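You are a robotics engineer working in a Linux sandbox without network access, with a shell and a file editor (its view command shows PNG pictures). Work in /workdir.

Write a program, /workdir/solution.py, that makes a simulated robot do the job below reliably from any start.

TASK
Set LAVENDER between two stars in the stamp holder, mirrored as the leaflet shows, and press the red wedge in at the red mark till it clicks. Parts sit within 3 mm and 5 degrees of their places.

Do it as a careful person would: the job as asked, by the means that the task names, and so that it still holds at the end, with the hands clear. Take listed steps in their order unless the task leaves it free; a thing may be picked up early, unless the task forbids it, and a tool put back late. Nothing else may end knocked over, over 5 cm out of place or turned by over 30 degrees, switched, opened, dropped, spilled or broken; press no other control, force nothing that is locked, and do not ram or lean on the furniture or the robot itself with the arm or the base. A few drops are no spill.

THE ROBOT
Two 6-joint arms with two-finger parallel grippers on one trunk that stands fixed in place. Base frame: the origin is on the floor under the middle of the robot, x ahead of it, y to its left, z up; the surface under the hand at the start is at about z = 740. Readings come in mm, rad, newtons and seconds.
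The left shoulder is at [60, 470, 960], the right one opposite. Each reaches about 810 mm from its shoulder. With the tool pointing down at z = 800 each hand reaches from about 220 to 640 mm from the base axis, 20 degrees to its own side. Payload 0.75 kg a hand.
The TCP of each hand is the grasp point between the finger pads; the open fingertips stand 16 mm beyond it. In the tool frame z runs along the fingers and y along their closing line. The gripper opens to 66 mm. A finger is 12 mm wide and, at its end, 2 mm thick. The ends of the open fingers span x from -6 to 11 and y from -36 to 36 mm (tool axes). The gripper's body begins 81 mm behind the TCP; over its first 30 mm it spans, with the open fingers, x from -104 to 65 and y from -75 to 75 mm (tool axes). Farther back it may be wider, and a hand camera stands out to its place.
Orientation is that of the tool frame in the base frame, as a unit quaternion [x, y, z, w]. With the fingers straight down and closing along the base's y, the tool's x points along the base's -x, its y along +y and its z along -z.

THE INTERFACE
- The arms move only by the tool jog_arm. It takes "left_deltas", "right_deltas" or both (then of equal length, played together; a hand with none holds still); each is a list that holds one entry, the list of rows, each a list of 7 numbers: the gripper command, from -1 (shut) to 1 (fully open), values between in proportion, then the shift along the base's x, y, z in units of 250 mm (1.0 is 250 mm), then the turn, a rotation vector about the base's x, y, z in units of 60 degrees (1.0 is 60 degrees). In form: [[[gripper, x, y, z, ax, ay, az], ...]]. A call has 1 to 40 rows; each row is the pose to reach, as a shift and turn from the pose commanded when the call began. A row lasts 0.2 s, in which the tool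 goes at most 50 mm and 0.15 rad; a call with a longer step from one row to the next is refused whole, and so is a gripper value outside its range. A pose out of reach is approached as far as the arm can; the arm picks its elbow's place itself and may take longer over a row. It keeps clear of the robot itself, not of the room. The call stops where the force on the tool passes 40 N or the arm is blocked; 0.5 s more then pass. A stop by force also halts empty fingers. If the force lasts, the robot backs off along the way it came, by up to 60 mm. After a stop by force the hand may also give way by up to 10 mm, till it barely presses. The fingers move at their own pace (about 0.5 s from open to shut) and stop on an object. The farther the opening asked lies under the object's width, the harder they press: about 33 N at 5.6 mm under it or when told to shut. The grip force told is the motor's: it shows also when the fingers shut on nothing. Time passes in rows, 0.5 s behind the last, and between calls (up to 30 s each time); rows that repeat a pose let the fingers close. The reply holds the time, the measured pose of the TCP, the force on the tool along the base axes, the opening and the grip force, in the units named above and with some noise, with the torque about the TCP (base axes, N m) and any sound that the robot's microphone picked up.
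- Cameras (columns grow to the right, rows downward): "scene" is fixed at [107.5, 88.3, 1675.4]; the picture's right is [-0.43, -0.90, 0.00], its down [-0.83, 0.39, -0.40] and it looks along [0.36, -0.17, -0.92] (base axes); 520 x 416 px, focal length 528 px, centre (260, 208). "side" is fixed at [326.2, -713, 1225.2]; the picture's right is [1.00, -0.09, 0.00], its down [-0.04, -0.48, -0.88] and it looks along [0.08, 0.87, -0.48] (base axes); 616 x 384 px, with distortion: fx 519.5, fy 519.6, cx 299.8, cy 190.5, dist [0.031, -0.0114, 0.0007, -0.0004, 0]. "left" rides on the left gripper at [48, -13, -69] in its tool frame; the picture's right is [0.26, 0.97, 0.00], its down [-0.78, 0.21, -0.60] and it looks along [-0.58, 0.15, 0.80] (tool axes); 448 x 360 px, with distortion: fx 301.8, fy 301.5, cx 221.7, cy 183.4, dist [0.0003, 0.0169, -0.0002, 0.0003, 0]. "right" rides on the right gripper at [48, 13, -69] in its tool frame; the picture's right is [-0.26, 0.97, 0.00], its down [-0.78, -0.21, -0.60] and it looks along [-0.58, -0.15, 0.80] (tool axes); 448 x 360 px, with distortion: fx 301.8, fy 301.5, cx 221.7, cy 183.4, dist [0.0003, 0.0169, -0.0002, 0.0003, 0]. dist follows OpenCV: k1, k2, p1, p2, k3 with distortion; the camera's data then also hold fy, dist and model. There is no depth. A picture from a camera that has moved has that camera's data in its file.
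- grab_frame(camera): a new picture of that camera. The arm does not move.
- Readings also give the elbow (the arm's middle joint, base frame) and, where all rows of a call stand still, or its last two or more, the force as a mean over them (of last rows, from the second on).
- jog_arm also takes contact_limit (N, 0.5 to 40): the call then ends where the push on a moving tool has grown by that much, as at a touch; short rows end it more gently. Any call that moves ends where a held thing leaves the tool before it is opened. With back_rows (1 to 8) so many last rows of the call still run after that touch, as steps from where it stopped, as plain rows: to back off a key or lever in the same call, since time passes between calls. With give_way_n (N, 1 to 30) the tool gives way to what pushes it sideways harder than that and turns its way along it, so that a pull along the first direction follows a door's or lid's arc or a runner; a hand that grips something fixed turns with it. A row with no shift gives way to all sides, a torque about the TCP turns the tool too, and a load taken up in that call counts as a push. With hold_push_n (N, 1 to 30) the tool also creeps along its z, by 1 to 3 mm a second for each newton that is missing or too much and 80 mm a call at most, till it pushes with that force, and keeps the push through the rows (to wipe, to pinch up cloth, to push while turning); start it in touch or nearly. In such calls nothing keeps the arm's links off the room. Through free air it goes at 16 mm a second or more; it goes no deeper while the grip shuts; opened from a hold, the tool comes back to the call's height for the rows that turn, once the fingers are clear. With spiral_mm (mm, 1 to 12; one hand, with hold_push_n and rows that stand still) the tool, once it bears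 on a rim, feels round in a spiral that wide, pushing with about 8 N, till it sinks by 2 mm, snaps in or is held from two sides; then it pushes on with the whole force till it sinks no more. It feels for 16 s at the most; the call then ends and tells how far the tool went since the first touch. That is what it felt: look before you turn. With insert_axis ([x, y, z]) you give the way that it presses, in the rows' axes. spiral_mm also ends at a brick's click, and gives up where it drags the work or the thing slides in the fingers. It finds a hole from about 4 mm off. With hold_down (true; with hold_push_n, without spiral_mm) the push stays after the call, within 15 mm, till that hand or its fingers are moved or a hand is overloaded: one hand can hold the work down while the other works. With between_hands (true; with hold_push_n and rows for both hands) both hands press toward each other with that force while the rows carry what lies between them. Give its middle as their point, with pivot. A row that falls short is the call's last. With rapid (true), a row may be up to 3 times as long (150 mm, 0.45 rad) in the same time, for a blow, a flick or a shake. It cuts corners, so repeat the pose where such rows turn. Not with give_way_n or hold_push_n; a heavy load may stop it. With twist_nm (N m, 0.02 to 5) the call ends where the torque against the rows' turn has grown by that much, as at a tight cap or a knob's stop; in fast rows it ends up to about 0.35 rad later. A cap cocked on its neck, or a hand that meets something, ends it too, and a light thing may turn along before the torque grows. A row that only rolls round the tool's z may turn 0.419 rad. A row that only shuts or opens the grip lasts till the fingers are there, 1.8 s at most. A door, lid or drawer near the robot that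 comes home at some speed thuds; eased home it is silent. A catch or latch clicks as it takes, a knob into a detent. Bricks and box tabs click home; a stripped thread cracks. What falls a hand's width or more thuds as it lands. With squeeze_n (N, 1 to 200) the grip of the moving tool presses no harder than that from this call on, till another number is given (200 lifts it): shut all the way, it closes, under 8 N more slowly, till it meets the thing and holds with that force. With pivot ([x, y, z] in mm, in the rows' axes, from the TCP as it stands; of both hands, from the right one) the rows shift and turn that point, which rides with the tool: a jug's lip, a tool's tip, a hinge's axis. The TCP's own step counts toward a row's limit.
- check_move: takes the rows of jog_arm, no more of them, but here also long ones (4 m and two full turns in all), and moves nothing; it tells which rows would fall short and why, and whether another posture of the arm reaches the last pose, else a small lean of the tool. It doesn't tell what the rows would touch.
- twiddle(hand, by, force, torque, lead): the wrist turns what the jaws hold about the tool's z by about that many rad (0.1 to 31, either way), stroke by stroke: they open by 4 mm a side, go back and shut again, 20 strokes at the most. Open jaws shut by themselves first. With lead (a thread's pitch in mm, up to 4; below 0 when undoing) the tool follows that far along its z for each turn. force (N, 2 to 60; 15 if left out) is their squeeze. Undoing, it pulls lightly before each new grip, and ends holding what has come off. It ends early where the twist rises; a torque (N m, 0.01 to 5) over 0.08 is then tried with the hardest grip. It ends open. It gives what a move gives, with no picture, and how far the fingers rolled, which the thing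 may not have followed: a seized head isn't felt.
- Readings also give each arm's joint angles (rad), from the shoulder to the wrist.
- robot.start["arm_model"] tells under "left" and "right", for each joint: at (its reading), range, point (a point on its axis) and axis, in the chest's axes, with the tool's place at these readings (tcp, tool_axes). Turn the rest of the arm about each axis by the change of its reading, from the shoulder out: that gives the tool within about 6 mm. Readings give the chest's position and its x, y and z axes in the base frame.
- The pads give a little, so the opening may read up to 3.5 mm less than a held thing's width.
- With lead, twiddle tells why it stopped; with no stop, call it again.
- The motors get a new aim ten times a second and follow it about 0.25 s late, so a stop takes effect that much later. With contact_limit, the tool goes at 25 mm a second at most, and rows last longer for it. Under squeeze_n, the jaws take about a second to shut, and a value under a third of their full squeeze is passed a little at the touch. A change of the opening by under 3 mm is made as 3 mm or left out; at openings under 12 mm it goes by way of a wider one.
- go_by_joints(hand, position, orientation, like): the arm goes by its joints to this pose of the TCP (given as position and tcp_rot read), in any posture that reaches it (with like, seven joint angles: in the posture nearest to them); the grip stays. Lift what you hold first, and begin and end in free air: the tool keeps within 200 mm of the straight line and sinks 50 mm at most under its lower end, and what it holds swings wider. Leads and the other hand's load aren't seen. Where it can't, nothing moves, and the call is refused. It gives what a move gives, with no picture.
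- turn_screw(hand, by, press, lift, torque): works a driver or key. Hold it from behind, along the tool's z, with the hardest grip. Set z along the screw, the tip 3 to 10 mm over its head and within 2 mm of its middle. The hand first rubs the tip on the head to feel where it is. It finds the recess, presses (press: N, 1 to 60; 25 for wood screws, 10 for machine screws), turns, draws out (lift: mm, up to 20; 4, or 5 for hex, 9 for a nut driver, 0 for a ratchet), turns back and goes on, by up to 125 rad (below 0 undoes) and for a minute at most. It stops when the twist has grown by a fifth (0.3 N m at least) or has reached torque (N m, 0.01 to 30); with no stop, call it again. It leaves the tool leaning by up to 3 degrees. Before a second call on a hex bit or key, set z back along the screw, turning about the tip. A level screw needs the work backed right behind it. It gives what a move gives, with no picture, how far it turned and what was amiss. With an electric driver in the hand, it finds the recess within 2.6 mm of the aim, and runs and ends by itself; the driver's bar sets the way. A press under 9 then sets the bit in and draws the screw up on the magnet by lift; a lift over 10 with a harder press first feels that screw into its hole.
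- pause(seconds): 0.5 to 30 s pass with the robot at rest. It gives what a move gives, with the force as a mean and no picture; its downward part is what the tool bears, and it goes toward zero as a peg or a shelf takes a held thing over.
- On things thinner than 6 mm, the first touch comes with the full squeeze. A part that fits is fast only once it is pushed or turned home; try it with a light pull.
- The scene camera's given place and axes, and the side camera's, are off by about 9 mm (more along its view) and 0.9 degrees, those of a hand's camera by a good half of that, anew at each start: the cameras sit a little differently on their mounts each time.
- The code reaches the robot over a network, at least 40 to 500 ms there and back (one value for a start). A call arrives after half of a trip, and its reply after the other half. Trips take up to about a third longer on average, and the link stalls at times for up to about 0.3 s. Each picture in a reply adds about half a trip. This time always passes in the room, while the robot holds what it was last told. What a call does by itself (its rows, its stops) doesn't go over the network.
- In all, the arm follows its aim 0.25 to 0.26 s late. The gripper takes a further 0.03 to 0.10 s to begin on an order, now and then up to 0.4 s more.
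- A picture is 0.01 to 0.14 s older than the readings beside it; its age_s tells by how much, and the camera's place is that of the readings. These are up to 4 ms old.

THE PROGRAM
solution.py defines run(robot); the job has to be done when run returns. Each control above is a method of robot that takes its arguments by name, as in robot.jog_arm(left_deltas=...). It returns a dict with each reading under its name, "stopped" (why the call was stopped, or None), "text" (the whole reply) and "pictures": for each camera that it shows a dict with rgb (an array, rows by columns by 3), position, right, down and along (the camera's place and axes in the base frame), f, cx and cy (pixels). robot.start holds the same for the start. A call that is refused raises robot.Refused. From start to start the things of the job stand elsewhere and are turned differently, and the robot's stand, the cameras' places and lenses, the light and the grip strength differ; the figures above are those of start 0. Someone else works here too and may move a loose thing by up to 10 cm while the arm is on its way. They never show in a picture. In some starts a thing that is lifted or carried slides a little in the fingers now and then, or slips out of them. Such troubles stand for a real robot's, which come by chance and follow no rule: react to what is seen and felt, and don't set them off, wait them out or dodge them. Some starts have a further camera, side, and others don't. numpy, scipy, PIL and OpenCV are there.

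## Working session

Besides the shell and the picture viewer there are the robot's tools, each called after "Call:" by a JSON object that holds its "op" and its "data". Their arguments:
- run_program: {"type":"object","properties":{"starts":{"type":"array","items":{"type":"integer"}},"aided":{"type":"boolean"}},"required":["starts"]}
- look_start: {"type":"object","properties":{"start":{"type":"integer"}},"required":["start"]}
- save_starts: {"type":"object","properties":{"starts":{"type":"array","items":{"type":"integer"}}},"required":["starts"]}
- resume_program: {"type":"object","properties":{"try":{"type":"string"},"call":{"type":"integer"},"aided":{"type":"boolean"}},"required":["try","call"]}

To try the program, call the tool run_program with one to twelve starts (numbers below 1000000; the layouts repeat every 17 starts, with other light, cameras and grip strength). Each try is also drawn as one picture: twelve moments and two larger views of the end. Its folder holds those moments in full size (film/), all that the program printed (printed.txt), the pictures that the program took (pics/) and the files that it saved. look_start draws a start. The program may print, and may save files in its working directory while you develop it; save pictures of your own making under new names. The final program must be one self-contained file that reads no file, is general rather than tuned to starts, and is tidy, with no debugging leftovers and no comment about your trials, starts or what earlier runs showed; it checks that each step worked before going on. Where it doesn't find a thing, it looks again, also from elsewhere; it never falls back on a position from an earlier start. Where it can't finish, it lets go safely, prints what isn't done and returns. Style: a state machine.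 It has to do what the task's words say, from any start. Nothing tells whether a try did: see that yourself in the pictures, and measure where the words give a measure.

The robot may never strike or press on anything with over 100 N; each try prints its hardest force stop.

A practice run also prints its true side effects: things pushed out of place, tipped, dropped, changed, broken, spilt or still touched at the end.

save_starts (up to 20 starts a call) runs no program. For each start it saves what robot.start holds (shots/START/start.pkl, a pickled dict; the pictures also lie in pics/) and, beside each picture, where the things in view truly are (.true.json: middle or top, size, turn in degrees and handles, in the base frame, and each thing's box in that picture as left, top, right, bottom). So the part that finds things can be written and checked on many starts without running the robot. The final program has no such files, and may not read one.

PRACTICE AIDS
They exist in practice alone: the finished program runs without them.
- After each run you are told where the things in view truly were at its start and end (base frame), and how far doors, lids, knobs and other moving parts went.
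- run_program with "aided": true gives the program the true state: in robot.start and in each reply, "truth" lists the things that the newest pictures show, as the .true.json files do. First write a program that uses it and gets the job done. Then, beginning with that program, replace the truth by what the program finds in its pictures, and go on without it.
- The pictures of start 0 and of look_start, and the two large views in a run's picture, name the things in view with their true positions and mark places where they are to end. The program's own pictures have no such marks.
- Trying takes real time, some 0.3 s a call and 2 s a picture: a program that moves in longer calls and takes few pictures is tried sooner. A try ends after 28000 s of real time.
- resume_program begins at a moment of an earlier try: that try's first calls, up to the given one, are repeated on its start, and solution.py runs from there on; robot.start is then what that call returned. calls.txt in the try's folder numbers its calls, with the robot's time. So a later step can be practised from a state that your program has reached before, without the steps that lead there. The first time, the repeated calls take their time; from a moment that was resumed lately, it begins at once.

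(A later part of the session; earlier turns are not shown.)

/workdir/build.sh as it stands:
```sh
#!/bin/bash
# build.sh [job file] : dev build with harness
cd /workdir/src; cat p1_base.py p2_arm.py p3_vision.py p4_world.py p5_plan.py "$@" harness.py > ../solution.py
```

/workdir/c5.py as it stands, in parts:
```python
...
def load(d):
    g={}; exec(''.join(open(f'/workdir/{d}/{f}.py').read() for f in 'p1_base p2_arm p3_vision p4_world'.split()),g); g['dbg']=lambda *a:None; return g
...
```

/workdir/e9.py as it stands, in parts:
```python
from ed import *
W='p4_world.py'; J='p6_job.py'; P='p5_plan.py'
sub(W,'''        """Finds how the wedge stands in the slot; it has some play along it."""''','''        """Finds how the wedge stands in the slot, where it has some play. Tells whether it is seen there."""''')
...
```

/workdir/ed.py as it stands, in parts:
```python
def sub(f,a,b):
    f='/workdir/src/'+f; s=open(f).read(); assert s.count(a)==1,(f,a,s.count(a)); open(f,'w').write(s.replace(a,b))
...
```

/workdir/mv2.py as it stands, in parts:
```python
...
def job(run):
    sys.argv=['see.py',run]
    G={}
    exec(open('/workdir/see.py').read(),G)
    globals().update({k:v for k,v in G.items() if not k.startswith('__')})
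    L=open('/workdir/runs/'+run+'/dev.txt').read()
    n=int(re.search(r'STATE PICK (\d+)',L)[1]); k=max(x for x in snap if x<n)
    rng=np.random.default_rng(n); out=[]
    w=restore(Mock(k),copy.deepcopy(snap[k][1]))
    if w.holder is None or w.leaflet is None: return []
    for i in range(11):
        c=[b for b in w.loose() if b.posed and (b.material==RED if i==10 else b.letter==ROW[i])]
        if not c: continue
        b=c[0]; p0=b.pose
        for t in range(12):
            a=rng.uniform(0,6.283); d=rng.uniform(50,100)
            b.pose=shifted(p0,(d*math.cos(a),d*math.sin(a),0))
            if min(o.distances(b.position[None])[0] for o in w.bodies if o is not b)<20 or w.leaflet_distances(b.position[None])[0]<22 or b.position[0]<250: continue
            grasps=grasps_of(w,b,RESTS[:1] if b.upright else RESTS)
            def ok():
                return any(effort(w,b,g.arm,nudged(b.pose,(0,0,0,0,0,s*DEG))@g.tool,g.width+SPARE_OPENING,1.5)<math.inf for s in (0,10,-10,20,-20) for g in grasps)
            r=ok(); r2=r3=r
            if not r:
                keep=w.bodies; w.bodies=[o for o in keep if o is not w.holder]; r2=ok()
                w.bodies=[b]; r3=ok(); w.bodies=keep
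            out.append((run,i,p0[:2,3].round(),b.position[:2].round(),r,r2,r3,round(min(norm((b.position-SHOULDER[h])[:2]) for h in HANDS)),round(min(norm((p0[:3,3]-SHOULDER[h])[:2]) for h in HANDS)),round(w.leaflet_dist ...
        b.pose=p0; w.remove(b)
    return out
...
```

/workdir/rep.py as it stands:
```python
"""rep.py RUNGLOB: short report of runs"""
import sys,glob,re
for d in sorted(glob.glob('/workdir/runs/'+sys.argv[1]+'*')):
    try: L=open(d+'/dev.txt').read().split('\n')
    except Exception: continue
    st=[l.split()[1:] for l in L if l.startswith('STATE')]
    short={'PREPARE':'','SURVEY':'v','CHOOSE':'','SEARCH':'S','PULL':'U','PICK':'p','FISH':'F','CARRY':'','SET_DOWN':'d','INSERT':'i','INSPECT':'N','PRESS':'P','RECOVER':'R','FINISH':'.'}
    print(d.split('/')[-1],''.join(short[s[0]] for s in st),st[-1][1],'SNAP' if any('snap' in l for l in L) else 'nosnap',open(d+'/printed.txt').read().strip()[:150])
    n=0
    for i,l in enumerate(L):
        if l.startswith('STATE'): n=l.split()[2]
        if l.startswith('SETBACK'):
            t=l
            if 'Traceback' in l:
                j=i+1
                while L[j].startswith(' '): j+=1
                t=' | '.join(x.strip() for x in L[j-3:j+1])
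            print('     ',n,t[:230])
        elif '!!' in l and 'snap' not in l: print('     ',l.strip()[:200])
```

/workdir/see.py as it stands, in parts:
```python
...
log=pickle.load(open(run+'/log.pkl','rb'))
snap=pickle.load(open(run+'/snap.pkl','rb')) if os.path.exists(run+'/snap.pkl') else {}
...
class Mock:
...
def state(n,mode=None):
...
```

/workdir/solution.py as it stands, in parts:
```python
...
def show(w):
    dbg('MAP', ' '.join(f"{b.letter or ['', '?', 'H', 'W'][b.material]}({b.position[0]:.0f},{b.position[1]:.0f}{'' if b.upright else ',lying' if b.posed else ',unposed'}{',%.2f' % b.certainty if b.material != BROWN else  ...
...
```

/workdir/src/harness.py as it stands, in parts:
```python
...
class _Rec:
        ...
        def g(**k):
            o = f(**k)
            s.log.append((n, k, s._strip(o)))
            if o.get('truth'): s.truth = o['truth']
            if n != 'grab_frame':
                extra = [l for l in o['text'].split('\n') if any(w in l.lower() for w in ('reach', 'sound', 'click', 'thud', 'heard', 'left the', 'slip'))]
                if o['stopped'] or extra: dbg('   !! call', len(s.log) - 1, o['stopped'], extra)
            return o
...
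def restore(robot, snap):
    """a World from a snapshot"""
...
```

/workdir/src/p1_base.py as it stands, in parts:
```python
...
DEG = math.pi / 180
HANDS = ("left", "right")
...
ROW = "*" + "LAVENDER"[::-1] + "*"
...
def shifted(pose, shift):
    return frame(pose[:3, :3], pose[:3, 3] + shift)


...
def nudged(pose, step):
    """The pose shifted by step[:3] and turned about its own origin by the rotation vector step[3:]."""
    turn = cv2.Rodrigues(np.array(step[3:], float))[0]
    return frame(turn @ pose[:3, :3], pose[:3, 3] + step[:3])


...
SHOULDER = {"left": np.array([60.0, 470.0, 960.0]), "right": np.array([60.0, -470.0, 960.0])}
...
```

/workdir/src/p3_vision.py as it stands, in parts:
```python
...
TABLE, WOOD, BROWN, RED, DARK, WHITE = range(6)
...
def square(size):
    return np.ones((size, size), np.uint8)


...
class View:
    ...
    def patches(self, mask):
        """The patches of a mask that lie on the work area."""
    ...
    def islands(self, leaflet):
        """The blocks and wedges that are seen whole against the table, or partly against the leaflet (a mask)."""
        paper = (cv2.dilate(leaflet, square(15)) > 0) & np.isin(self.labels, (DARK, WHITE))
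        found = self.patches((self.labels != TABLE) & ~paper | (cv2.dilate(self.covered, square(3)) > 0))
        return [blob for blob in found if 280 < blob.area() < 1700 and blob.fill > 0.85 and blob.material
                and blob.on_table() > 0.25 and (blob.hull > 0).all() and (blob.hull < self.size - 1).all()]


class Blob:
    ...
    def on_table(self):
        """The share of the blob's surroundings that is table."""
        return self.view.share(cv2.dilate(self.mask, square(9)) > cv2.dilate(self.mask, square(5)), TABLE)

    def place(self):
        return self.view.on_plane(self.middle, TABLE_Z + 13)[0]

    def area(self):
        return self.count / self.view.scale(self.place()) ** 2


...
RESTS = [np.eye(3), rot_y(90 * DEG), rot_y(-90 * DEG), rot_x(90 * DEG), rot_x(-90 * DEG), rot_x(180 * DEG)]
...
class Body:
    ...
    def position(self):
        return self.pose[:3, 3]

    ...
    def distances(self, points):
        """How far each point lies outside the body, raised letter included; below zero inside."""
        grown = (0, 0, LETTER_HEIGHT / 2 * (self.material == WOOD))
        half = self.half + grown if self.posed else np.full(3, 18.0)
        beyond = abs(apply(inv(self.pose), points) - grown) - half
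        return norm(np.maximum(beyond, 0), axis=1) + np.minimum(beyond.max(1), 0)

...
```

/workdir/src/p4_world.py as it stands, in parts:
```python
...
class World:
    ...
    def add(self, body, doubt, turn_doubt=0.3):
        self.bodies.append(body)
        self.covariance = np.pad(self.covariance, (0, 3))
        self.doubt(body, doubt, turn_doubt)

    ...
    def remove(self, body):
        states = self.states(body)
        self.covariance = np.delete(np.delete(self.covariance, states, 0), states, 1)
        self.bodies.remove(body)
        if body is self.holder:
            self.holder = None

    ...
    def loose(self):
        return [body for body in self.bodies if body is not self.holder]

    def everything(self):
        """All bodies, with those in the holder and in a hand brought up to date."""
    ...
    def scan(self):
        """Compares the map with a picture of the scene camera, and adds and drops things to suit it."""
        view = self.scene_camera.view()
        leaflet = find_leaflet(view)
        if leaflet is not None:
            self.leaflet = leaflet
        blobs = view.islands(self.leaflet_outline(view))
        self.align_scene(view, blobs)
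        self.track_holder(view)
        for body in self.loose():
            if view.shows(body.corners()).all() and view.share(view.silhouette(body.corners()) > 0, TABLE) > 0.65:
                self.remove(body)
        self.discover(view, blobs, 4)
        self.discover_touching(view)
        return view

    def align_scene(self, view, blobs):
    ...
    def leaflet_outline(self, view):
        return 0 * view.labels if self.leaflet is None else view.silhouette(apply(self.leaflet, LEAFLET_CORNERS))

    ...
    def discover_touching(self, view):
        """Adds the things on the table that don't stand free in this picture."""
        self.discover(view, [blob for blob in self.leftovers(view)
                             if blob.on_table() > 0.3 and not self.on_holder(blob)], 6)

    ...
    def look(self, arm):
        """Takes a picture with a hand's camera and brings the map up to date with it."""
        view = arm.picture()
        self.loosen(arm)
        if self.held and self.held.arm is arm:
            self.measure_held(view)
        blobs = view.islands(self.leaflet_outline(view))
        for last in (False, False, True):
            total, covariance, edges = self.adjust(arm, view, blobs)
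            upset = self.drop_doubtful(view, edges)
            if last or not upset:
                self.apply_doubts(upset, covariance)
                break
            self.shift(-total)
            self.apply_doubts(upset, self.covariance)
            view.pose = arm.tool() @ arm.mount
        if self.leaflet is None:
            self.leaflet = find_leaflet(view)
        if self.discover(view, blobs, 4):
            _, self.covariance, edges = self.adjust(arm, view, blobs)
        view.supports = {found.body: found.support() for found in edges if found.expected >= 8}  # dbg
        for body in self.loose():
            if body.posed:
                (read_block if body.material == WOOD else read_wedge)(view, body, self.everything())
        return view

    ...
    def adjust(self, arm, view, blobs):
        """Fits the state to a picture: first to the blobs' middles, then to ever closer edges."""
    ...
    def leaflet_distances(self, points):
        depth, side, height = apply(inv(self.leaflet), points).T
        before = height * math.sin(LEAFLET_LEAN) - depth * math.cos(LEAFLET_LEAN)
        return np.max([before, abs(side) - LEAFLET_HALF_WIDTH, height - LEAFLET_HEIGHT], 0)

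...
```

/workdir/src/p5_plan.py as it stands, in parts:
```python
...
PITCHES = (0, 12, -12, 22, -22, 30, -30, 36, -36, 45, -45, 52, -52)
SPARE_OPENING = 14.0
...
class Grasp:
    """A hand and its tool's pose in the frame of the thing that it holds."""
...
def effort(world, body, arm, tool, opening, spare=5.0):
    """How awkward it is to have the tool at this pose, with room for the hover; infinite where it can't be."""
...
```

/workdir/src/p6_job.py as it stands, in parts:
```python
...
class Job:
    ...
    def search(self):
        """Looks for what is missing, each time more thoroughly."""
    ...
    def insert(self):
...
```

```bash
cd /workdir && cat > isl.py <<'EOF'
import sys,glob,os,copy,time
tot=0
for r in sorted(glob.glob('/workdir/runs/023_*')+glob.glob('/workdir/runs/032_*')):
    sys.argv=['see.py',os.path.basename(r)]
    exec(open('/workdir/see.py').read())
    for n in sorted(snap)[::2]:
        w,v=state(n)
        if w.leaflet is None: continue
        found=v.patches((v.labels != TABLE) | (cv2.dilate(v.covered, square(3)) > 0))
        old=[b for b in found if 280 < b.area() < 1700 and b.fill > 0.85 and b.material and (b.hull > 0).all() and (b.hull < v.size - 1).all()]
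        new=v.islands(w.leaflet_outline(v)); tot+=1
        near=lambda b: round(min(norm(b.place()-o.position) for o in w.everything()))
        lost=[(b.place().round(),near(b),round(b.on_table(),2)) for b in old if not any(norm(b.middle-c.middle)<1.0 for c in new)]
        won=[(b.place().round(),near(b),round(b.on_table(),2),round(w.leaflet_distances(b.place()[None])[0])) for b in new if not any(norm(b.middle-c.middle)<1.0 for c in old)]
        if (lost or won) and '2006' not in r: print(os.path.basename(r),n,log[n][1]['camera'],'lost',lost,'won',won,flush=True)
print(tot)
EOF
timeout 570 python isl.py | cut -c1-220 | tail -50
```

```text
023_start1007 14 left lost [] won [(array([596.,  55., 753.]), 1, np.float64(0.84), 52), (array([600., 130., 753.]), 0, np.float64(0.9), 53)]
023_start1007 33 right lost [] won [(array([601., 129., 753.]), 4, np.float64(0.76), 51), (array([599.,  54., 753.]), 4, np.float64(0.72), 50)]
023_start1010 33 right lost [] won [(array([636., 137., 753.]), 1, np.float64(0.87), 45)]
023_start1010 73 left lost [] won [(array([637., 138., 753.]), 1, np.float64(0.92), 43)]
023_start1010 258 left lost [] won [(array([636., 139., 753.]), 2, np.float64(0.81), 45)]
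1184
```

Call:
{"op": "run_program", "data": {"starts": [3000,3001,3002,3003,3004,3005,3006,3007,3008,3009,3010,3011]}}

```text
start 3000: the program ran to its end; ended at 701 s after 419 calls; force stops 0; side effects: none; picture: runs/033_start3000/film.png
truly, at the start (base frame, mm): stamp holder middle [514.0, 112.0, 757.0], turned -88.0 degrees; star block middle [670.0, 388.0, 754.0], turned 140.0 degrees; letter r block middle [545.0, 315.0, 754.0], turned -168.0 degrees; letter e block middle [358.0, 109.0, 754.0], turned 118.0 degrees; letter d block middle [591.0, 384.0, 754.0], turned 38.0 degrees; letter n block middle [449.0, 253.0, 754.0], turned -90.0 degrees; letter e block middle [589.0, 134.0, 754.0], turned -46.0 degrees; letter v block middle [386.0, 337.0, 754.0], turned -142.0 degrees; letter a block middle [438.0, 68.0, 754.0], turned 72.0 degrees; letter l block middle [305.0, -50.0, 754.0], turned -114.0 degrees; star block middle [613.0, 232.0, 754.0], turned 88.0 degrees; locking wedge middle [375.0, 35.0, 746.0], turned -67.0 degrees; letter t block middle [450.0, -95.0, 754.0], turned 2.0 degrees; letter m block middle [450.0, 295.0, 754.0], turned -173.0 degrees; letter p block middle [445.0, 200.0, 754.0], turned -81.0 degrees
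truly, at the end (base frame, mm): stamp holder middle [508.0, 113.0, 757.0], turned -88.0 degrees; star block middle [506.0, 192.0, 776.0], turned -88.0 degrees; letter r block middle [506.0, 176.0, 776.0], turned -88.0 degrees; letter e block middle [507.0, 160.0, 776.0], turned -88.0 degrees; letter d block middle [507.0, 144.0, 776.0], turned -88.0 degrees; letter n block middle [507.0, 128.0, 776.0], turned 92.0 degrees; letter e block middle [508.0, 112.0, 776.0], turned -88.0 degrees; letter v block middle [509.0, 96.0, 776.0], turned -88.0 degrees; letter a block middle [509.0, 80.0, 776.0], turned -88.0 degrees; letter l block middle [510.0, 64.0, 776.0], turned -88.0 degrees; star block middle [511.0, 47.0, 776.0], turned 92.0 degrees; locking wedge middle [511.0, 32.0, 779.0], turned -88.0 degrees

start 3001: the program ran to its end; ended at 954 s after 549 calls; force stops 0; side effects: none; picture: runs/033_start3001/film.png
truly, at the start (base frame, mm): stamp holder middle [541.0, 51.0, 757.0], turned -86.0 degrees; star block middle [520.0, 360.0, 754.0], turned -83.0 degrees; letter r block middle [290.0, -15.0, 754.0], turned -8.0 degrees; letter e block middle [603.0, -198.0, 754.0], turned 61.0 degrees; letter d block middle [476.0, 5.0, 754.0], turned 12.0 degrees; letter n block middle [471.0, 141.0, 754.0], turned 22.0 degrees; letter e block middle [393.0, -62.0, 754.0], turned 44.0 degrees; letter v block middle [374.0, 55.0, 754.0], turned 90.0 degrees; letter a block middle [487.0, 253.0, 754.0], turned -28.0 degrees; letter l block middle [529.0, -152.0, 754.0], turned 14.0 degrees; star block middle [411.0, 290.0, 754.0], turned 5.0 degrees; locking wedge middle [462.0, -100.0, 746.0], turned -121.0 degrees; letter p block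 middle [445.0, 100.0, 754.0], turned -81.0 degrees; letter m block middle [450.0, 195.0, 754.0], turned -173.0 degrees; letter t block middle [450.0, -195.0, 754.0], turned 2.0 degrees; stamp leaflet middle [767.0, 77.0, 873.0], turned -97.0 degrees
truly, at the end (base frame, mm): stamp holder middle [519.0, 54.0, 757.0], turned -86.0 degrees; star block middle [524.0, -11.0, 776.0], turned 94.0 degrees; letter r block middle [515.0, 116.0, 776.0], turned -86.0 degrees; letter e block middle [519.0, 52.0, 776.0], turned -86.0 degrees; letter d block middle [517.0, 84.0, 776.0], turned -86.0 degrees; letter n block middle [518.0, 68.0, 776.0], turned -86.0 degrees; letter e block middle [516.0, 100.0, 776.0], turned -86.0 degrees; letter v block middle [521.0, 36.0, 776.0], turned -86.0 degrees; letter a block middle [522.0, 21.0, 776.0], turned -86.0 degrees; letter l block middle [523.0, 5.0, 776.0], turned -86.0 degrees; star block middle [514.0, 132.0, 776.0], turned -86.0 degrees; locking wedge middle [525.0, -27.0, 779.0], turned -85.0 degrees

start 3002: the program ran to its end; ended at 1019 s after 607 calls; force stops 0; side effects: none; picture: runs/033_start3002/film.png
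truly, at the start (base frame, mm): stamp holder middle [530.0, 180.0, 757.0], turned -90.0 degrees; star block middle [507.0, 452.0, 754.0], turned 112.0 degrees; letter r block middle [451.0, -152.0, 754.0], turned 13.0 degrees; letter e block middle [503.0, -81.0, 754.0], turned 114.0 degrees; letter d block middle [403.0, 328.0, 754.0], turned 79.0 degrees; letter n block middle [531.0, 13.0, 754.0], turned 44.0 degrees; letter e block middle [356.0, 145.0, 754.0], turned -28.0 degrees; letter v block middle [587.0, 111.0, 754.0], turned -123.0 degrees; letter a block middle [418.0, 136.0, 754.0], turned 136.0 degrees; letter l block middle [423.0, 8.0, 754.0], turned 121.0 degrees; star block middle [475.0, 300.0, 754.0], turned -103.0 degrees; locking wedge middle [454.0, 196.0, 746.0], turned 178.0 degrees; letter p block middle [445.0, 250.0, 754.0], turned -81.0 degrees; letter m block middle [450.0, 345.0, 754.0], turned -173.0 degrees; letter t block middle [450.0, -45.0, 754.0], turned 2.0 degrees; stamp leaflet middle [752.0, 133.0, 873.0], turned -97.0 degrees
truly, at the end (base frame, mm): stamp holder middle [523.0, 182.0, 757.0], turned -91.0 degrees; star block middle [525.0, 260.0, 776.0], turned -91.0 degrees; letter r block middle [525.0, 244.0, 776.0], turned -91.0 degrees; letter e block middle [523.0, 180.0, 776.0], turned -91.0 degrees; letter d block middle [524.0, 212.0, 776.0], turned -91.0 degrees; letter n block middle [524.0, 196.0, 776.0], turned -91.0 degrees; letter e block middle [524.0, 228.0, 776.0], turned -91.0 degrees; letter v block middle [523.0, 164.0, 776.0], turned -91.0 degrees; letter a block middle [523.0, 148.0, 776.0], turned -91.0 degrees; letter l block middle [522.0, 132.0, 776.0], turned -91.0 degrees; star block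 middle [522.0, 115.0, 776.0], turned -91.0 degrees; locking wedge middle [522.0, 101.0, 779.0], turned 89.0 degrees

start 3003: the program ran to its end; ended at 864 s after 504 calls; force stops 0; side effects: none; picture: runs/033_start3003/film.png
truly, at the start (base frame, mm): stamp holder middle [475.0, 94.0, 757.0], turned 1.0 degrees; star block middle [491.0, 260.0, 754.0], turned 99.0 degrees; letter r block middle [495.0, -121.0, 754.0], turned 179.0 degrees; letter e block middle [561.0, -11.0, 754.0], turned -5.0 degrees; letter d block middle [570.0, 189.0, 754.0], turned 180.0 degrees; letter n block middle [550.0, -135.0, 754.0], turned -127.0 degrees; letter e block middle [534.0, -214.0, 754.0], turned 46.0 degrees; letter v block middle [492.0, 29.0, 754.0], turned -85.0 degrees; letter a block middle [477.0, 187.0, 754.0], turned 107.0 degrees; letter l block middle [616.0, -107.0, 754.0], turned -142.0 degrees; star block middle [382.0, -87.0, 754.0], turned -63.0 degrees; locking wedge middle [433.0, -29.0, 757.0], turned -64.0 degrees; letter t block middle [450.0, -145.0, 754.0], turned 2.0 degrees; letter p block middle [445.0, 150.0, 754.0], turned -81.0 degrees; letter m block middle [450.0, 245.0, 754.0], turned -173.0 degrees
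truly, at the end (base frame, mm): stamp holder middle [474.0, 99.0, 757.0], turned 0.0 degrees; star block middle [395.0, 98.0, 776.0], turned -180.0 degrees; letter r block middle [411.0, 98.0, 776.0], turned 1.0 degrees; letter e block middle [475.0, 98.0, 776.0], turned 1.0 degrees; letter d block middle [443.0, 99.0, 776.0], turned 1.0 degrees; letter n block middle [459.0, 99.0, 776.0], turned -179.0 degrees; letter e block middle [427.0, 98.0, 776.0], turned 1.0 degrees; letter v block middle [491.0, 99.0, 776.0], turned 1.0 degrees; letter a block middle [507.0, 99.0, 776.0], turned 1.0 degrees; letter l block middle [523.0, 99.0, 776.0], turned 1.0 degrees; star block middle [539.0, 99.0, 776.0], turned 1.0 degrees; locking wedge middle [555.0, 99.0, 779.0], turned 1.0 degrees

start 3004: the program ran to its end; ended at 839 s after 478 calls; force stops 0; side effects: none; picture: runs/033_start3004/film.png
truly, at the start (base frame, mm): stamp holder middle [554.0, 61.0, 757.0], turned 89.0 degrees; star block middle [470.0, 9.0, 754.0], turned -61.0 degrees; letter r block middle [541.0, 302.0, 754.0], turned -104.0 degrees; letter e block middle [401.0, -82.0, 754.0], turned -95.0 degrees; letter d block middle [485.0, 399.0, 754.0], turned -146.0 degrees; letter n block middle [436.0, 68.0, 754.0], turned -38.0 degrees; letter e block middle [592.0, 270.0, 754.0], turned -26.0 degrees; letter v block middle [287.0, 270.0, 754.0], turned 176.0 degrees; letter a block middle [507.0, 340.0, 754.0], turned 114.0 degrees; letter l block middle [465.0, -37.0, 754.0], turned -81.0 degrees; star block middle [343.0, 139.0, 754.0], turned 163.0 degrees; locking wedge middle [384.0, 51.0, 746.0], turned 46.0 degrees; letter t block middle [450.0, -95.0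, 754.0], turned 2.0 degrees; letter p block middle [445.0, 200.0, 754.0], turned -81.0 degrees; letter m block middle [450.0, 295.0, 754.0], turned -173.0 degrees
truly, at the end (base frame, mm): stamp holder middle [546.0, 61.0, 757.0], turned 90.0 degrees; star block middle [546.0, 127.0, 776.0], turned -90.0 degrees; letter r block middle [547.0, -2.0, 776.0], turned 90.0 degrees; letter e block middle [546.0, 14.0, 776.0], turned 90.0 degrees; letter d block middle [547.0, 30.0, 776.0], turned 90.0 degrees; letter n block middle [547.0, 46.0, 776.0], turned -90.0 degrees; letter e block middle [547.0, 62.0, 776.0], turned 90.0 degrees; letter v block middle [546.0, 78.0, 776.0], turned 90.0 degrees; letter a block middle [546.0, 94.0, 776.0], turned 90.0 degrees; letter l block middle [547.0, 110.0, 776.0], turned 90.0 degrees; star block middle [547.0, -18.0, 776.0], turned -90.0 degrees; locking wedge middle [546.0, 142.0, 779.0], turned 90.0 degrees

start 3005: the program ran to its end; ended at 940 s after 478 calls; force stops 0; side effects: none; picture: runs/033_start3005/film.png
truly, at the start (base frame, mm): stamp holder middle [517.0, 173.0, 757.0], turned -92.0 degrees; star block middle [361.0, 207.0, 754.0], turned 93.0 degrees; letter r block middle [534.0, -129.0, 754.0], turned -35.0 degrees; letter e block middle [363.0, 134.0, 754.0], turned 170.0 degrees; letter d block middle [402.0, 12.0, 754.0], turned -143.0 degrees; letter n block middle [585.0, -14.0, 754.0], turned -26.0 degrees; letter e block middle [581.0, 142.0, 754.0], turned -25.0 degrees; letter v block middle [452.0, 119.0, 754.0], turned 168.0 degrees; letter a block middle [591.0, 424.0, 754.0], turned 81.0 degrees; letter l block middle [439.0, -54.0, 754.0], turned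 171.0 degrees; star block middle [299.0, 197.0, 754.0], turned -75.0 degrees; locking wedge middle [478.0, 28.0, 757.0], turned -39.0 degrees; letter t block middle [450.0, -95.0, 754.0], turned 2.0 degrees; letter m block middle [450.0, 295.0, 754.0], turned -173.0 degrees; letter p block middle [445.0, 200.0, 754.0], turned -81.0 degrees; stamp leaflet middle [777.0, 176.0, 873.0], turned -96.0 degrees
truly, at the end (base frame, mm): stamp holder middle [511.0, 175.0, 757.0], turned -92.0 degrees; star block middle [514.0, 254.0, 776.0], turned -92.0 degrees; letter r block middle [513.0, 238.0, 776.0], turned -92.0 degrees; letter e block middle [512.0, 222.0, 776.0], turned -92.0 degrees; letter d block middle [512.0, 206.0, 776.0], turned -92.0 degrees; letter n block middle [511.0, 190.0, 776.0], turned 88.0 degrees; letter e block middle [511.0, 173.0, 776.0], turned -92.0 degrees; letter v block middle [510.0, 157.0, 776.0], turned -92.0 degrees; letter a block middle [509.0, 141.0, 776.0], turned -92.0 degrees; letter l block middle [509.0, 125.0, 776.0], turned -92.0 degrees; star block middle [508.0, 109.0, 776.0], turned 88.0 degrees; locking wedge middle [507.0, 94.0, 779.0], turned -92.0 degrees

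start 3006: the program ran to its end; ended at 893 s after 458 calls; force stops 0; side effects: none; picture: runs/033_start3006/film.png
truly, at the start (base frame, mm): stamp holder middle [530.0, 130.0, 757.0], turned -90.0 degrees; star block middle [501.0, 353.0, 754.0], turned 95.0 degrees; letter r block middle [389.0, 105.0, 754.0], turned 87.0 degrees; letter e block middle [619.0, 153.0, 754.0], turned -85.0 degrees; letter d block middle [382.0, -30.0, 754.0], turned 1.0 degrees; letter n block middle [421.0, -174.0, 754.0], turned 36.0 degrees; letter e block middle [472.0, 144.0, 754.0], turned 73.0 degrees; letter v block middle [400.0, 351.0, 754.0], turned -17.0 degrees; letter a block middle [546.0, 472.0, 754.0], turned -173.0 degrees; letter l block middle [285.0, 8.0, 754.0], turned 117.0 degrees; star block middle [595.0, 277.0, 754.0], turned 44.0 degrees; locking wedge middle [441.0, 23.0, 746.0], turned -38.0 degrees; letter t block middle [450.0, -95.0, 754.0], turned 2.0 degrees; letter m block middle [450.0, 295.0, 754.0], turned -173.0 degrees; letter p block middle [445.0, 200.0, 754.0], turned -81.0 degrees; stamp leaflet middle [789.0, 172.0, 873.0], turned -86.0 degrees
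truly, at the end (base frame, mm): stamp holder middle [519.0, 132.0, 757.0], turned -89.0 degrees; star block middle [517.0, 211.0, 776.0], turned -89.0 degrees; letter r block middle [517.0, 195.0, 776.0], turned -89.0 degrees; letter e block middle [519.0, 131.0, 776.0], turned -89.0 degrees; letter d block middle [518.0, 163.0, 776.0], turned -89.0 degrees; letter n block middle [518.0, 147.0, 776.0], turned -89.0 degrees; letter e block middle [517.0, 179.0, 776.0], turned -89.0 degrees; letter v block middle [519.0, 115.0, 776.0], turned -89.0 degrees; letter a block middle [519.0, 99.0, 776.0], turned -89.0 degrees; letter l block middle [520.0, 83.0, 776.0], turned -89.0 degrees; star block middle [520.0, 67.0, 776.0], turned -89.0 degrees; locking wedge middle [520.0, 52.0, 779.0], turned -89.0 degrees

start 3007: the program ran to its end; ended at 949 s after 583 calls; force stops 0; side effects: none; picture: runs/033_start3007/film.png
truly, at the start (base frame, mm): stamp holder middle [589.0, -107.0, 757.0], turned -101.0 degrees; star block middle [436.0, -158.0, 754.0], turned -99.0 degrees; letter r block middle [472.0, -75.0, 754.0], turned 44.0 degrees; letter e block middle [316.0, -72.0, 754.0], turned -102.0 degrees; letter d block middle [458.0, -243.0, 754.0], turned 179.0 degrees; letter n block middle [359.0, -257.0, 754.0], turned -47.0 degrees; letter e block middle [499.0, 23.0, 754.0], turned 68.0 degrees; letter v block middle [514.0, -61.0, 754.0], turned 102.0 degrees; letter a block middle [541.0, 173.0, 754.0], turned 132.0 degrees; letter l block middle [513.0, -153.0, 754.0], turned 33.0 degrees; star block middle [514.0, 124.0, 754.0], turned -133.0 degrees; locking wedge middle [507.0, -200.0, 746.0], turned -155.0 degrees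; letter t block middle [450.0, -295.0, 754.0], turned 2.0 degrees; letter m block middle [450.0, 95.0, 754.0], turned -173.0 degrees; letter p block middle [445.0, 0.0, 754.0], turned -81.0 degrees
truly, at the end (base frame, mm): stamp holder middle [585.0, -104.0, 757.0], turned -102.0 degrees; star block middle [573.0, -168.0, 776.0], turned 79.0 degrees; letter r block middle [598.0, -43.0, 776.0], turned -102.0 degrees; letter e block middle [595.0, -59.0, 776.0], turned -102.0 degrees; letter d block middle [591.0, -74.0, 776.0], turned -102.0 degrees; letter n block middle [588.0, -90.0, 776.0], turned 78.0 degrees; letter e block middle [585.0, -106.0, 776.0], turned -101.0 degrees; letter v block middle [582.0, -121.0, 776.0], turned -101.0 degrees; letter a block middle [579.0, -137.0, 776.0], turned -101.0 degrees; letter l block middle [576.0, -153.0, 776.0], turned -101.0 degrees; star block middle [601.0, -27.0, 776.0], turned -102.0 degrees; locking wedge middle [569.0, -183.0, 779.0], turned -101.0 degrees

start 3008: the program ran to its end; ended at 909 s after 529 calls; force stops 0; side effects: none; picture: runs/033_start3008/film.png
truly, at the start (base frame, mm): stamp holder middle [536.0, 136.0, 757.0], turned -84.0 degrees; star block middle [341.0, 130.0, 754.0], turned 60.0 degrees; letter r block middle [547.0, -133.0, 754.0], turned -132.0 degrees; letter e block middle [427.0, 44.0, 754.0], turned 68.0 degrees; letter d block middle [601.0, 282.0, 754.0], turned -159.0 degrees; letter n block middle [616.0, -64.0, 754.0], turned -50.0 degrees; letter e block middle [474.0, -25.0, 754.0], turned 122.0 degrees; letter v block middle [620.0, 152.0, 754.0], turned 150.0 degrees; letter a block middle [604.0, 221.0, 754.0], turned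 -161.0 degrees; letter l block middle [437.0, 87.0, 754.0], turned -153.0 degrees; star block middle [471.0, 132.0, 754.0], turned -49.0 degrees; locking wedge middle [391.0, 231.0, 746.0], turned 94.0 degrees; letter t block middle [450.0, -95.0, 754.0], turned 2.0 degrees; letter p block middle [445.0, 200.0, 754.0], turned -81.0 degrees; letter m block middle [450.0, 295.0, 754.0], turned -173.0 degrees
truly, at the end (base frame, mm): stamp holder middle [531.0, 136.0, 757.0], turned -84.0 degrees; star block middle [523.0, 215.0, 776.0], turned -84.0 degrees; letter r block middle [525.0, 199.0, 776.0], turned -84.0 degrees; letter e block middle [526.0, 183.0, 776.0], turned -84.0 degrees; letter d block middle [527.0, 167.0, 776.0], turned -84.0 degrees; letter n block middle [529.0, 151.0, 776.0], turned -84.0 degrees; letter e block middle [531.0, 135.0, 776.0], turned -84.0 degrees; letter v block middle [533.0, 119.0, 776.0], turned -84.0 degrees; letter a block middle [534.0, 103.0, 776.0], turned -84.0 degrees; letter l block middle [536.0, 87.0, 776.0], turned -84.0 degrees; star block middle [538.0, 71.0, 776.0], turned -84.0 degrees; locking wedge middle [540.0, 56.0, 779.0], turned 96.0 degrees

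start 3009: the program ran to its end; ended at 963 s after 545 calls; force stops 0; side effects: none; picture: runs/033_start3009/film.png
truly, at the start (base frame, mm): stamp holder middle [530.0, 2.0, 757.0], turned -80.0 degrees; star block middle [438.0, -52.0, 754.0], turned 51.0 degrees; letter r block middle [620.0, -69.0, 754.0], turned 168.0 degrees; letter e block middle [473.0, -149.0, 754.0], turned 131.0 degrees; letter d block middle [305.0, 257.0, 754.0], turned 131.0 degrees; letter n block middle [359.0, -213.0, 754.0], turned 34.0 degrees; letter e block middle [407.0, 17.0, 754.0], turned 56.0 degrees; letter v block middle [349.0, 52.0, 754.0], turned -79.0 degrees; letter a block middle [522.0, 242.0, 754.0], turned 146.0 degrees; letter l block middle [355.0, -149.0, 754.0], turned 16.0 degrees; star block middle [433.0, 274.0, 754.0], turned 109.0 degrees; locking wedge middle [340.0, -51.0, 746.0], turned 31.0 degrees; letter p block middle [445.0, 100.0, 754.0], turned -81.0 degrees; letter m block middle [450.0, 195.0, 754.0], turned -173.0 degrees; letter t block middle [450.0, -195.0, 754.0], turned 2.0 degrees
truly, at the end (base frame, mm): stamp holder middle [525.0, 2.0, 757.0], turned -80.0 degrees; star block middle [536.0, -62.0, 776.0], turned 100.0 degrees; letter r block middle [515.0, 64.0, 776.0], turned -80.0 degrees; letter e block middle [526.0, 1.0, 776.0], turned -80.0 degrees; letter d block middle [520.0, 32.0, 776.0], turned -80.0 degrees; letter n block middle [523.0, 16.0, 776.0], turned -80.0 degrees; letter e block middle [518.0, 48.0, 776.0], turned -80.0 degrees; letter v block middle [528.0, -15.0, 776.0], turned -80.0 degrees; letter a block middle [531.0, -31.0, 776.0], turned -80.0 degrees; letter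 l block middle [534.0, -47.0, 776.0], turned -80.0 degrees; star block middle [512.0, 80.0, 776.0], turned -80.0 degrees; locking wedge middle [539.0, -78.0, 779.0], turned -80.0 degrees

start 3010: the program ran to its end; ended at 739 s after 445 calls; force stops 0; side effects: none; picture: runs/033_start3010/film.png
truly, at the start (base frame, mm): stamp holder middle [612.0, 276.0, 757.0], turned 91.0 degrees; star block middle [728.0, 506.0, 754.0], turned -108.0 degrees; letter r block middle [408.0, 246.0, 754.0], turned -23.0 degrees; letter e block middle [364.0, 41.0, 754.0], turned -175.0 degrees; letter d block middle [451.0, 213.0, 754.0], turned -119.0 degrees; letter n block middle [491.0, -52.0, 754.0], turned 5.0 degrees; letter e block middle [433.0, -18.0, 754.0], turned -178.0 degrees; letter v block middle [443.0, 507.0, 754.0], turned -63.0 degrees; letter a block middle [456.0, 372.0, 754.0], turned -85.0 degrees; letter l block middle [439.0, 92.0, 754.0], turned -54.0 degrees; star block middle [651.0, 477.0, 754.0], turned 162.0 degrees; locking wedge middle [545.0, 86.0, 746.0], turned -9.0 degrees; letter m block middle [500.0, 395.0, 754.0], turned -173.0 degrees; letter t block middle [500.0, 5.0, 754.0], turned 2.0 degrees; letter p block middle [495.0, 300.0, 754.0], turned -81.0 degrees
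truly, at the end (base frame, mm): stamp holder middle [601.0, 275.0, 757.0], turned 93.0 degrees; star block middle [598.0, 341.0, 776.0], turned -88.0 degrees; letter r block middle [604.0, 213.0, 776.0], turned 93.0 degrees; letter e block middle [603.0, 229.0, 776.0], turned 92.0 degrees; letter d block middle [602.0, 245.0, 776.0], turned 92.0 degrees; letter n block middle [602.0, 261.0, 776.0], turned 92.0 degrees; letter e block middle [601.0, 277.0, 776.0], turned 92.0 degrees; letter v block middle [600.0, 293.0, 776.0], turned 92.0 degrees; letter a block middle [599.0, 309.0, 776.0], turned 92.0 degrees; letter l block middle [599.0, 325.0, 776.0], turned 92.0 degrees; star block middle [605.0, 197.0, 776.0], turned 93.0 degrees; locking wedge middle [597.0, 356.0, 779.0], turned 92.0 degrees

start 3011: the program ran to its end; ended at 918 s after 542 calls; force stops 0; side effects: none; picture: runs/033_start3011/film.png
truly, at the start (base frame, mm): stamp holder middle [509.0, 70.0, 757.0], turned -93.0 degrees; star block middle [575.0, -86.0, 754.0], turned -164.0 degrees; letter r block middle [484.0, -69.0, 754.0], turned 93.0 degrees; letter e block middle [452.0, -113.0, 754.0], turned -31.0 degrees; letter d block middle [617.0, 136.0, 754.0], turned -88.0 degrees; letter n block middle [377.0, 107.0, 754.0], turned -53.0 degrees; letter e block middle [533.0, -235.0, 754.0], turned 142.0 degrees; letter v block middle [489.0, 268.0, 754.0], turned -72.0 degrees; letter a block middle [359.0, 205.0, 754.0], turned 53.0 degrees; letter l block middle [599.0, -178.0, 754.0], turned -3.0 degrees; star block middle [360.0, 264.0, 754.0], turned -79.0 degrees; locking wedge middle [332.0, -14.0, 746.0], turned -178.0 degrees; letter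 t block middle [450.0, -195.0, 754.0], turned 2.0 degrees; letter p block middle [445.0, 100.0, 754.0], turned -81.0 degrees; letter m block middle [450.0, 195.0, 754.0], turned -173.0 degrees
truly, at the end (base frame, mm): stamp holder middle [504.0, 71.0, 757.0], turned -93.0 degrees; star block middle [501.0, 6.0, 776.0], turned -93.0 degrees; letter r block middle [508.0, 134.0, 776.0], turned -93.0 degrees; letter e block middle [504.0, 70.0, 776.0], turned -93.0 degrees; letter d block middle [506.0, 102.0, 776.0], turned -93.0 degrees; letter n block middle [505.0, 86.0, 776.0], turned 87.0 degrees; letter e block middle [507.0, 118.0, 776.0], turned -93.0 degrees; letter v block middle [503.0, 54.0, 776.0], turned -93.0 degrees; letter a block middle [502.0, 38.0, 776.0], turned -93.0 degrees; letter l block middle [502.0, 22.0, 776.0], turned -93.0 degrees; star block middle [509.0, 150.0, 776.0], turned 87.0 degrees; locking wedge middle [500.0, -10.0, 779.0], turned -92.0 degrees
```

```bash
cd /workdir && python rep.py 033
```

```text
033_start3000 vpipipipipipipipipipiNpdpiNP. 417 SNAP 
033_start3001 vUNpipipdpipidpipipdpipipipdpipiNpSNpdpiP. 547 SNAP 
033_start3002 vpipdpipipipdpipdpiSNpdpipipipiNpRNpdpdpiPRNPRNP. 605 SNAP 
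      448 SETBACK the fingers didn't get hold
      540 SETBACK the wedge didn't click
      565 SETBACK the wedge didn't click
033_start3003 vpipdpipdpipipdpipdpipipipdpipiNpiP. 502 SNAP 
      306 SETBACK (local) poor holder fit
033_start3004 vpipipdpipipipdpipdpipipdpipiNpiP. 476 SNAP 
033_start3005 vpipSNpdpipipipdpipipipipdpipiNpiP. 476 SNAP 
033_start3006 vpipipiSNpipdpipipipipipiNpdpiNP. 456 SNAP 
033_start3007 vppdpipdpipdpipipipdpipdpipdpipdpipiNpdpiP. 581 SNAP 
033_start3008 vpipdpipipipdpipdpipdpipdpipipiNpdpiP. 527 SNAP 
033_start3009 vpipdpipipipdpipdpipipdpipipiNpdppdpiP. 543 SNAP 
033_start3010 vpipipipSNpipdpipipipipipdpiNpiP. 444 SNAP 
033_start3011 vpipdpipdpipdpipipdpipipipdpipiNpdpiNP. 540 SNAP 
```

```bash
cd /workdir && awk '/STATE PICK 43/,0' runs/033_start3002/dev.txt | grep -v "^MAP\|   row\|  look" | cut -c1-200 | head -120
```

```text
(no output)
```

```bash
cd /workdir && n=$(grep -n "STATE INSPECT" runs/033_start3002/dev.txt | sed -n 2p | cut -d: -f1); tail -n +$n runs/033_start3002/dev.txt | grep -v "   row\|  look\|held first" | cut -c1-200 | head -120
```

```text
STATE INSPECT 441
   inspected 10 views 2 strays []
STATE CHOOSE 448
MAP H(524,177) T(451,-50,0.57) W(454,192,lying,0.81) P(445,246,0.33) M(449,341,0.18)
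MOVE None [454. 192. 746.] left 36 cost 15.3 spare 5 to [350.   0. 757.]
STATE PICK 448
   pick miss [ -1.13   3.57 -10.36]
   width 0.0 22.0
SETBACK the fingers didn't get hold
STATE RECOVER 458
  scan 462 n 5 -> 5
STATE CHOOSE 463
STATE INSPECT 463
   inspected 10 views 2 strays []
STATE CHOOSE 470
MAP H(525,176) T(451,-50,0.57) W(452,191,lying,0.00) P(445,246,0.27) M(449,341,0.18)
MOVE None [452. 191. 746.] left 0 cost 17.3 spare 5 to [350.   0. 746.]
STATE PICK 473
   pick miss [-0.32  0.5   1.14]
STATE CARRY 484
STATE SET_DOWN 484
   set down miss [ 0.77 -1.16 -0.01 -0.28 -0.07 -0.07]
STATE CHOOSE 493
MAP H(526,176) T(451,-50,0.57) P(445,246,0.35) M(449,341,0.18) W(351,-1,lying,0.33)
MOVE None [351.  -1. 746.] left -52 cost 11.7 spare 5 to [350.   0. 757.]
STATE PICK 493
   pick miss [-0.35 -0.02  0.6 ]
STATE CARRY 504
STATE SET_DOWN 504
   set down miss [-0.48 -0.    1.57 -0.2   0.58 -0.07]
STATE CHOOSE 514
MAP H(526,176) T(451,-50,0.57) P(445,246,0.35) M(449,341,0.18) W(349,-1,0.68)
MOVE None [349.  -1. 757.] left 12 cost 1.2 spare 5 to [526.  92. 779.]
STATE PICK 514
   pick miss [-0.7   0.24 -0.54]
STATE CARRY 526
STATE INSERT 526
    bottom [86.8  7.3 29.8] turn [12.1 -0.3  0.3] F [-0.9, 0.6, 1.5]
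    bottom [86.9  2.9  4.4] turn [11.9 -0.1  0.3] F [-2.8, 2.4, 1.8]
   again bottom [81.2  3.3  4.2] turn [11.9 -0.1  0.1] F [7.6, -5.9, -1.9]
   wall bottom [79.9 -0.3 -3.2] turn [12.5 -0.1  0.1] F [8.0, -5.3, -2.9]
   in 11.5 bottom [ 80.   -1.7 -12.1] turn [-0.3  0.2 -0.4] F [-8.7, 5.3, 1.0]
   holder moved [-2.79  1.02  0.    0.    0.   -0.23]
   wedge [1.   0.76 1.   0.  ] [80.87  0.13 38.77]
STATE CHOOSE 540
STATE PRESS 540
   wedge [1.   0.95 1.   0.  ] [80.53  0.15 38.7 ]
   touch left 548 [0.02 0.98 0.44] [0.1, -1.0, 4.0]
   press 8 [-1.59  1.25  0.05] [0.1, 0.1, 8.2] False
   press 15 [-3.4   1.02 -0.74] [-0.4, 0.6, 12.9] False
   press 21 [-4.3   0.32 -1.13] [-4.2, 2.5, 19.5] False
SETBACK the wedge didn't click
STATE RECOVER 553
  scan 557 n 4 -> 4
STATE CHOOSE 558
STATE INSPECT 558
   wedge [1.   0.78 1.   0.  ] [82.3   0.04 38.84]
   inspected 11 views 2 strays []
STATE CHOOSE 565
STATE PRESS 565
   wedge [1.   0.96 1.   0.  ] [80.57 -0.08 38.88]
   touch left 575 [-0.52  1.18  0.65] [0.5, -0.2, 3.1]
   press 8 [-1.32  0.87  0.35] [0.4, 0.1, 9.6] False
   press 15 [-3.33  0.83 -0.34] [0.9, -1.1, 12.4] False
   press 21 [-3.94  0.94 -0.83] [1.5, -1.3, 19.1] False
SETBACK the wedge didn't click
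STATE RECOVER 580
  scan 584 n 4 -> 4
STATE CHOOSE 585
STATE INSPECT 585
   wedge [1.   0.93 1.   0.  ] [82.08 -0.14 38.98]
   inspected 11 views 2 strays []
STATE CHOOSE 592
STATE PRESS 592
   wedge [1.   0.95 1.   0.  ] [80.44 -0.21 38.99]
   touch left 601 [0.4  0.52 0.36] [-2.4, 0.1, 3.4]
   press 8 [ 0.3   0.61 -0.04] [4.2, -3.2, 8.4] False
   !! call 602 None ['heard: snap']
   press 15 [-0.58 -0.11 -0.93] [3.3, -3.4, 11.8] True
STATE FINISH 605
  scan 607 n 4 -> 4
```

```bash
cd /workdir && cat > /tmp/e.py <<'EOF'
import sys; sys.path.insert(0,'/workdir')
from ed import *
sub('p4_world.py','''            _, self.covariance, edges = self.adjust(arm, view, blobs)
''','''            self.covariance = self.adjust(arm, view, blobs)[1]
''')
sub('p4_world.py','''        self.discover_touching(view)
        return view
''','''        self.discover_touching(view)
        return view  # dbg
''')
EOF
python /tmp/e.py && cat > final.sh <<'EOF'
#!/bin/bash
cd /workdir/src; cat p1_base.py p2_arm.py p3_vision.py p4_world.py p5_plan.py p6_job.py | grep -v 'dbg\|show(world)' | python -c "import sys; sys.stdout.write(sys.stdin.read().rstrip()+'\n')" > ../solution.py
EOF
chmod +x final.sh && ./final.sh && wc solution.py && (python -m pyflakes solution.py; python -m pycodestyle --max-line-length=120 solution.py) 2>&1 | head; cat > lint.py <<'EOF'
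import ast,re,builtins,symtable
s=open('/workdir/solution.py').read(); t=ast.parse(s)
print('longest',max(map(len,s.split('\n'))),'trailing',[i for i,l in enumerate(s.split('\n')) if l!=l.rstrip()])
loads={n.id for n in ast.walk(t) if isinstance(n,ast.Name) and isinstance(n.ctx,ast.Load)}|{n.attr for n in ast.walk(t) if isinstance(n,ast.Attribute) and isinstance(n.ctx,ast.Load)}
top=set()
for n in t.body:
    if isinstance(n,(ast.FunctionDef,ast.ClassDef)): top.add(n.name)
    elif isinstance(n,ast.Assign): top|={x.id for x in ast.walk(n) if isinstance(x,ast.Name) and isinstance(x.ctx,ast.Store)}
    elif isinstance(n,(ast.Import,ast.ImportFrom)): top|={a.asname or a.name for a in n.names}
print('unused top',top-loads)
print('unused methods',{f.name for c in t.body if isinstance(c,ast.ClassDef) for f in c.body if isinstance(f,ast.FunctionDef)}-loads)
print('unused attrs',{n.attr for n in ast.walk(t) if isinstance(n,ast.Attribute) and isinstance(n.ctx,ast.Store)}-{n.attr for n in ast.walk(t) if isinstance(n,ast.Attribute) and isinstance(n.ctx,ast.Load)})
for f in ast.walk(t):
    if isinstance(f,ast.FunctionDef):
        st={n.id for n in ast.walk(f) if isinstance(n,ast.Name) and isinstance(n.ctx,ast.Store)}|{a.arg for a in f.args.args}
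        ld={n.id for n in ast.walk(f) if isinstance(n,ast.Name) and isinstance(n.ctx,ast.Load)}
        u=st-ld-{'_','self'}
        if u: print(f.name,'unused',u)
def walk(tb):
    for x in tb.get_symbols():
        if x.is_global() and x.is_referenced() and x.get_name() not in top and not hasattr(builtins,x.get_name()): print('undefined',tb.get_name(),x.get_name())
    for c in tb.get_children(): walk(c)
walk(symtable.symtable(s,'s','exec'))
print('blank runs',[s[:m.start()].count('\n') for m in re.finditer(r'\n\n\n\n',s)])
EOF
python lint.py; grep -n "#" solution.py | grep -v "# ---" | cut -c1-150; grep -n "print(\|open(\|pickle\|truth" solution.py
```

```text
  2188  12693 106969 solution.py
python3.13: No module named pyflakes
python3.13: No module named pycodestyle
longest 120 trailing []
unused top {'SLOT_HALF_WIDTH'}
unused methods {'__init__', 'finish', 'survey', 'fish', 'insert', 'press', 'recover', 'choose', 'prepare', 'inspect', 'carry'}
unused attrs set()
blank runs []
46:# From the plain end of the holder to the red mark: a stamp reads backwards.
56:# The mirrored letters as strokes on a block's top, seen from above.
186:# An arm's errors: joint offsets, give under load, place of the shoulder, and a rest that holds near one posture.
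224:# The outline of a finger as its hand's camera sees it; y counts outward from the pad.
401:# What a material may look like, in shade or in glare, and what may be seen next to it.
457:        # Where one channel is burnt out, the other tells wood and paper from the table.
568:# The ways a box can rest, by the side that is up; the first is upright, the last upside down.
711:            looks += (BROWN,)  # in the gripper's shade
831:# Where to look for a held thing: shifted along the tool's x and z and turned between the pads.
975:    # -- bookkeeping
1021:    # -- the scene camera
1050:    # -- what the map doesn't explain
1099:        # Glare on the holder passes for pale wood.
1121:    # -- the hand cameras
1292:        # Too little shows of a wedge that was taken upright to tell its height better than the grasp does.
1338:    # -- room to move
1658:# The way into the slot, for the lower edge of the tilted thing: across the slot, depth, tilt.
1659:# That edge dips in well clear of its wall and slides up to it, which lines the other edge up.
1698:    # -- moves and looks that the states share
1821:    # -- the states
2072:            # A block that is let go while it presses on its neighbour may spring over.
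2145:        # A wedge that is pressed off its middle leans over and takes the fingertips along.
2170:            print(f"Not done: {min(len(world.row), len(ROW))} of {len(ROW)} blocks are set and the wedge "
```

```bash
cd /workdir && sed -i '/^SLOT_HALF_WIDTH/d' src/p1_base.py && ./build.sh p6_job.py && python - <<'EOF'
import pickle
d=pickle.load(open('/workdir/shots/2000/start.pkl','rb'))
m=d['arm_model']['left']
for k,v in m.items():
    if k=='joints':
        for j in v: print(j['range'],j['at'])
    else: print(k,str(v)[:600])
EOF
cat > mv4.py <<'EOF'
import sys,glob,pickle,copy,os,re,collections
cnt=collections.Counter()
for run in [os.path.basename(r) for r in sorted(glob.glob('/workdir/runs/02[23]_*')+glob.glob('/workdir/runs/033_*'))]:
    sys.argv=['see.py',run]
    exec(open('/workdir/see.py').read())
    L=open('/workdir/runs/'+run+'/dev.txt').read()
    n=int(re.search(r'STATE PICK (\d+)',L)[1]); k=max(x for x in snap if x<n)
    rng=np.random.default_rng(n)
    w=restore(Mock(k),copy.deepcopy(snap[k][1]))
    if w.holder is None or w.leaflet is None: continue
    for i in range(11):
        c=[b for b in w.loose() if b.posed and (b.material==RED if i==10 else b.letter==ROW[i])]
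        if not c: continue
        b=c[0]; p0=b.pose
        for t in range(30):
            a=rng.uniform(0,6.283); d=rng.uniform(50,100)
            b.pose=shifted(p0,(d*math.cos(a),d*math.sin(a),0))
            if min(o.distances(b.position[None])[0] for o in w.bodies if o is not b)<20 or w.leaflet_distances(b.position[None])[0]<22 or b.position[0]<250: continue
            cnt['all']+=1
            def ok(pitches=PITCHES,slacks=(0,10,-10,20,-20),spare=1.5):
                gs=[Grasp(arm,b,rest,q,p) for arm in w.arms.values() for rest in (RESTS[:1] if b.upright else RESTS) for q in range(4) for p in pitches]
                return any(effort(w,b,g.arm,nudged(b.pose,(0,0,0,0,0,s*DEG))@g.tool,g.width+SPARE_OPENING,spare)<math.inf for s in slacks for g in gs)
            if ok(): continue
            cnt['fail']+=1
            fine=PITCHES+(40,-40,48,-48,56,-56); sl=(0,10,-10,20,-20,30,-30,40,-40)
            keep=w.bodies
            for name in ('','noH '):
                if name: w.bodies=[o for o in keep if o is not w.holder]
                cnt[name+'base']+=ok(); cnt[name+'fine']+=ok(fine); cnt[name+'slack']+=ok(slacks=sl); cnt[name+'both']+=ok(fine,sl)
            w.bodies=keep
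            cnt['>740']+=min(norm((b.position-SHOULDER[h])[:2]) for h in HANDS)>740
        b.pose=p0; w.remove(b)
print(cnt)
EOF
timeout 570 python mv4.py
```

```text
at [0.92398, 0.38293, 0.0, 1.16989, 0.00017, 1.61234, 0.91996]
range [[-3.05433, 3.05433], [-1.81514, 1.22173], [0.0, 0.0], [0.03491, 3.10669], [-3.05433, 3.05433], [-1.8326, 2.19911], [-3.05433, 3.05433]]
point [[60.0, 470.0, -48.0], [60.0, 470.0, 0.0], [60.0, 470.0, 0.0], [160.8, 336.5, 256.0], [281.4, 176.9, 259.6], [341.6, 97.1, 261.4], [340.1, 99.1, 156.7]]
axis [[0.0, 0.0, -1.0], [0.798, 0.6027, 0.0], [0.0, 0.0, 0.0], [0.798, 0.6027, 0.0], [-0.6026, 0.7979, -0.0179], [0.798, 0.6027, -0.0002], [0.0144, -0.0188, 0.9997]]
slides [False, False, False, False, False, False, False]
tcp [338.8, 100.9, 61.7]
tool_axes [[-0.9999, 0.0031, 0.0137], [0.0033, 0.9998, 0.0188], [-0.0136, 0.0188, -0.9997]]Traceback (most recent call last):
  File "/workdir/mv4.py", line 6, in <module>
    L=open('/workdir/runs/'+run+'/dev.txt').read()
           ~~~~~~~~~~~~~~~~^~~~
TypeError: can only concatenate str (not "function") to str
```

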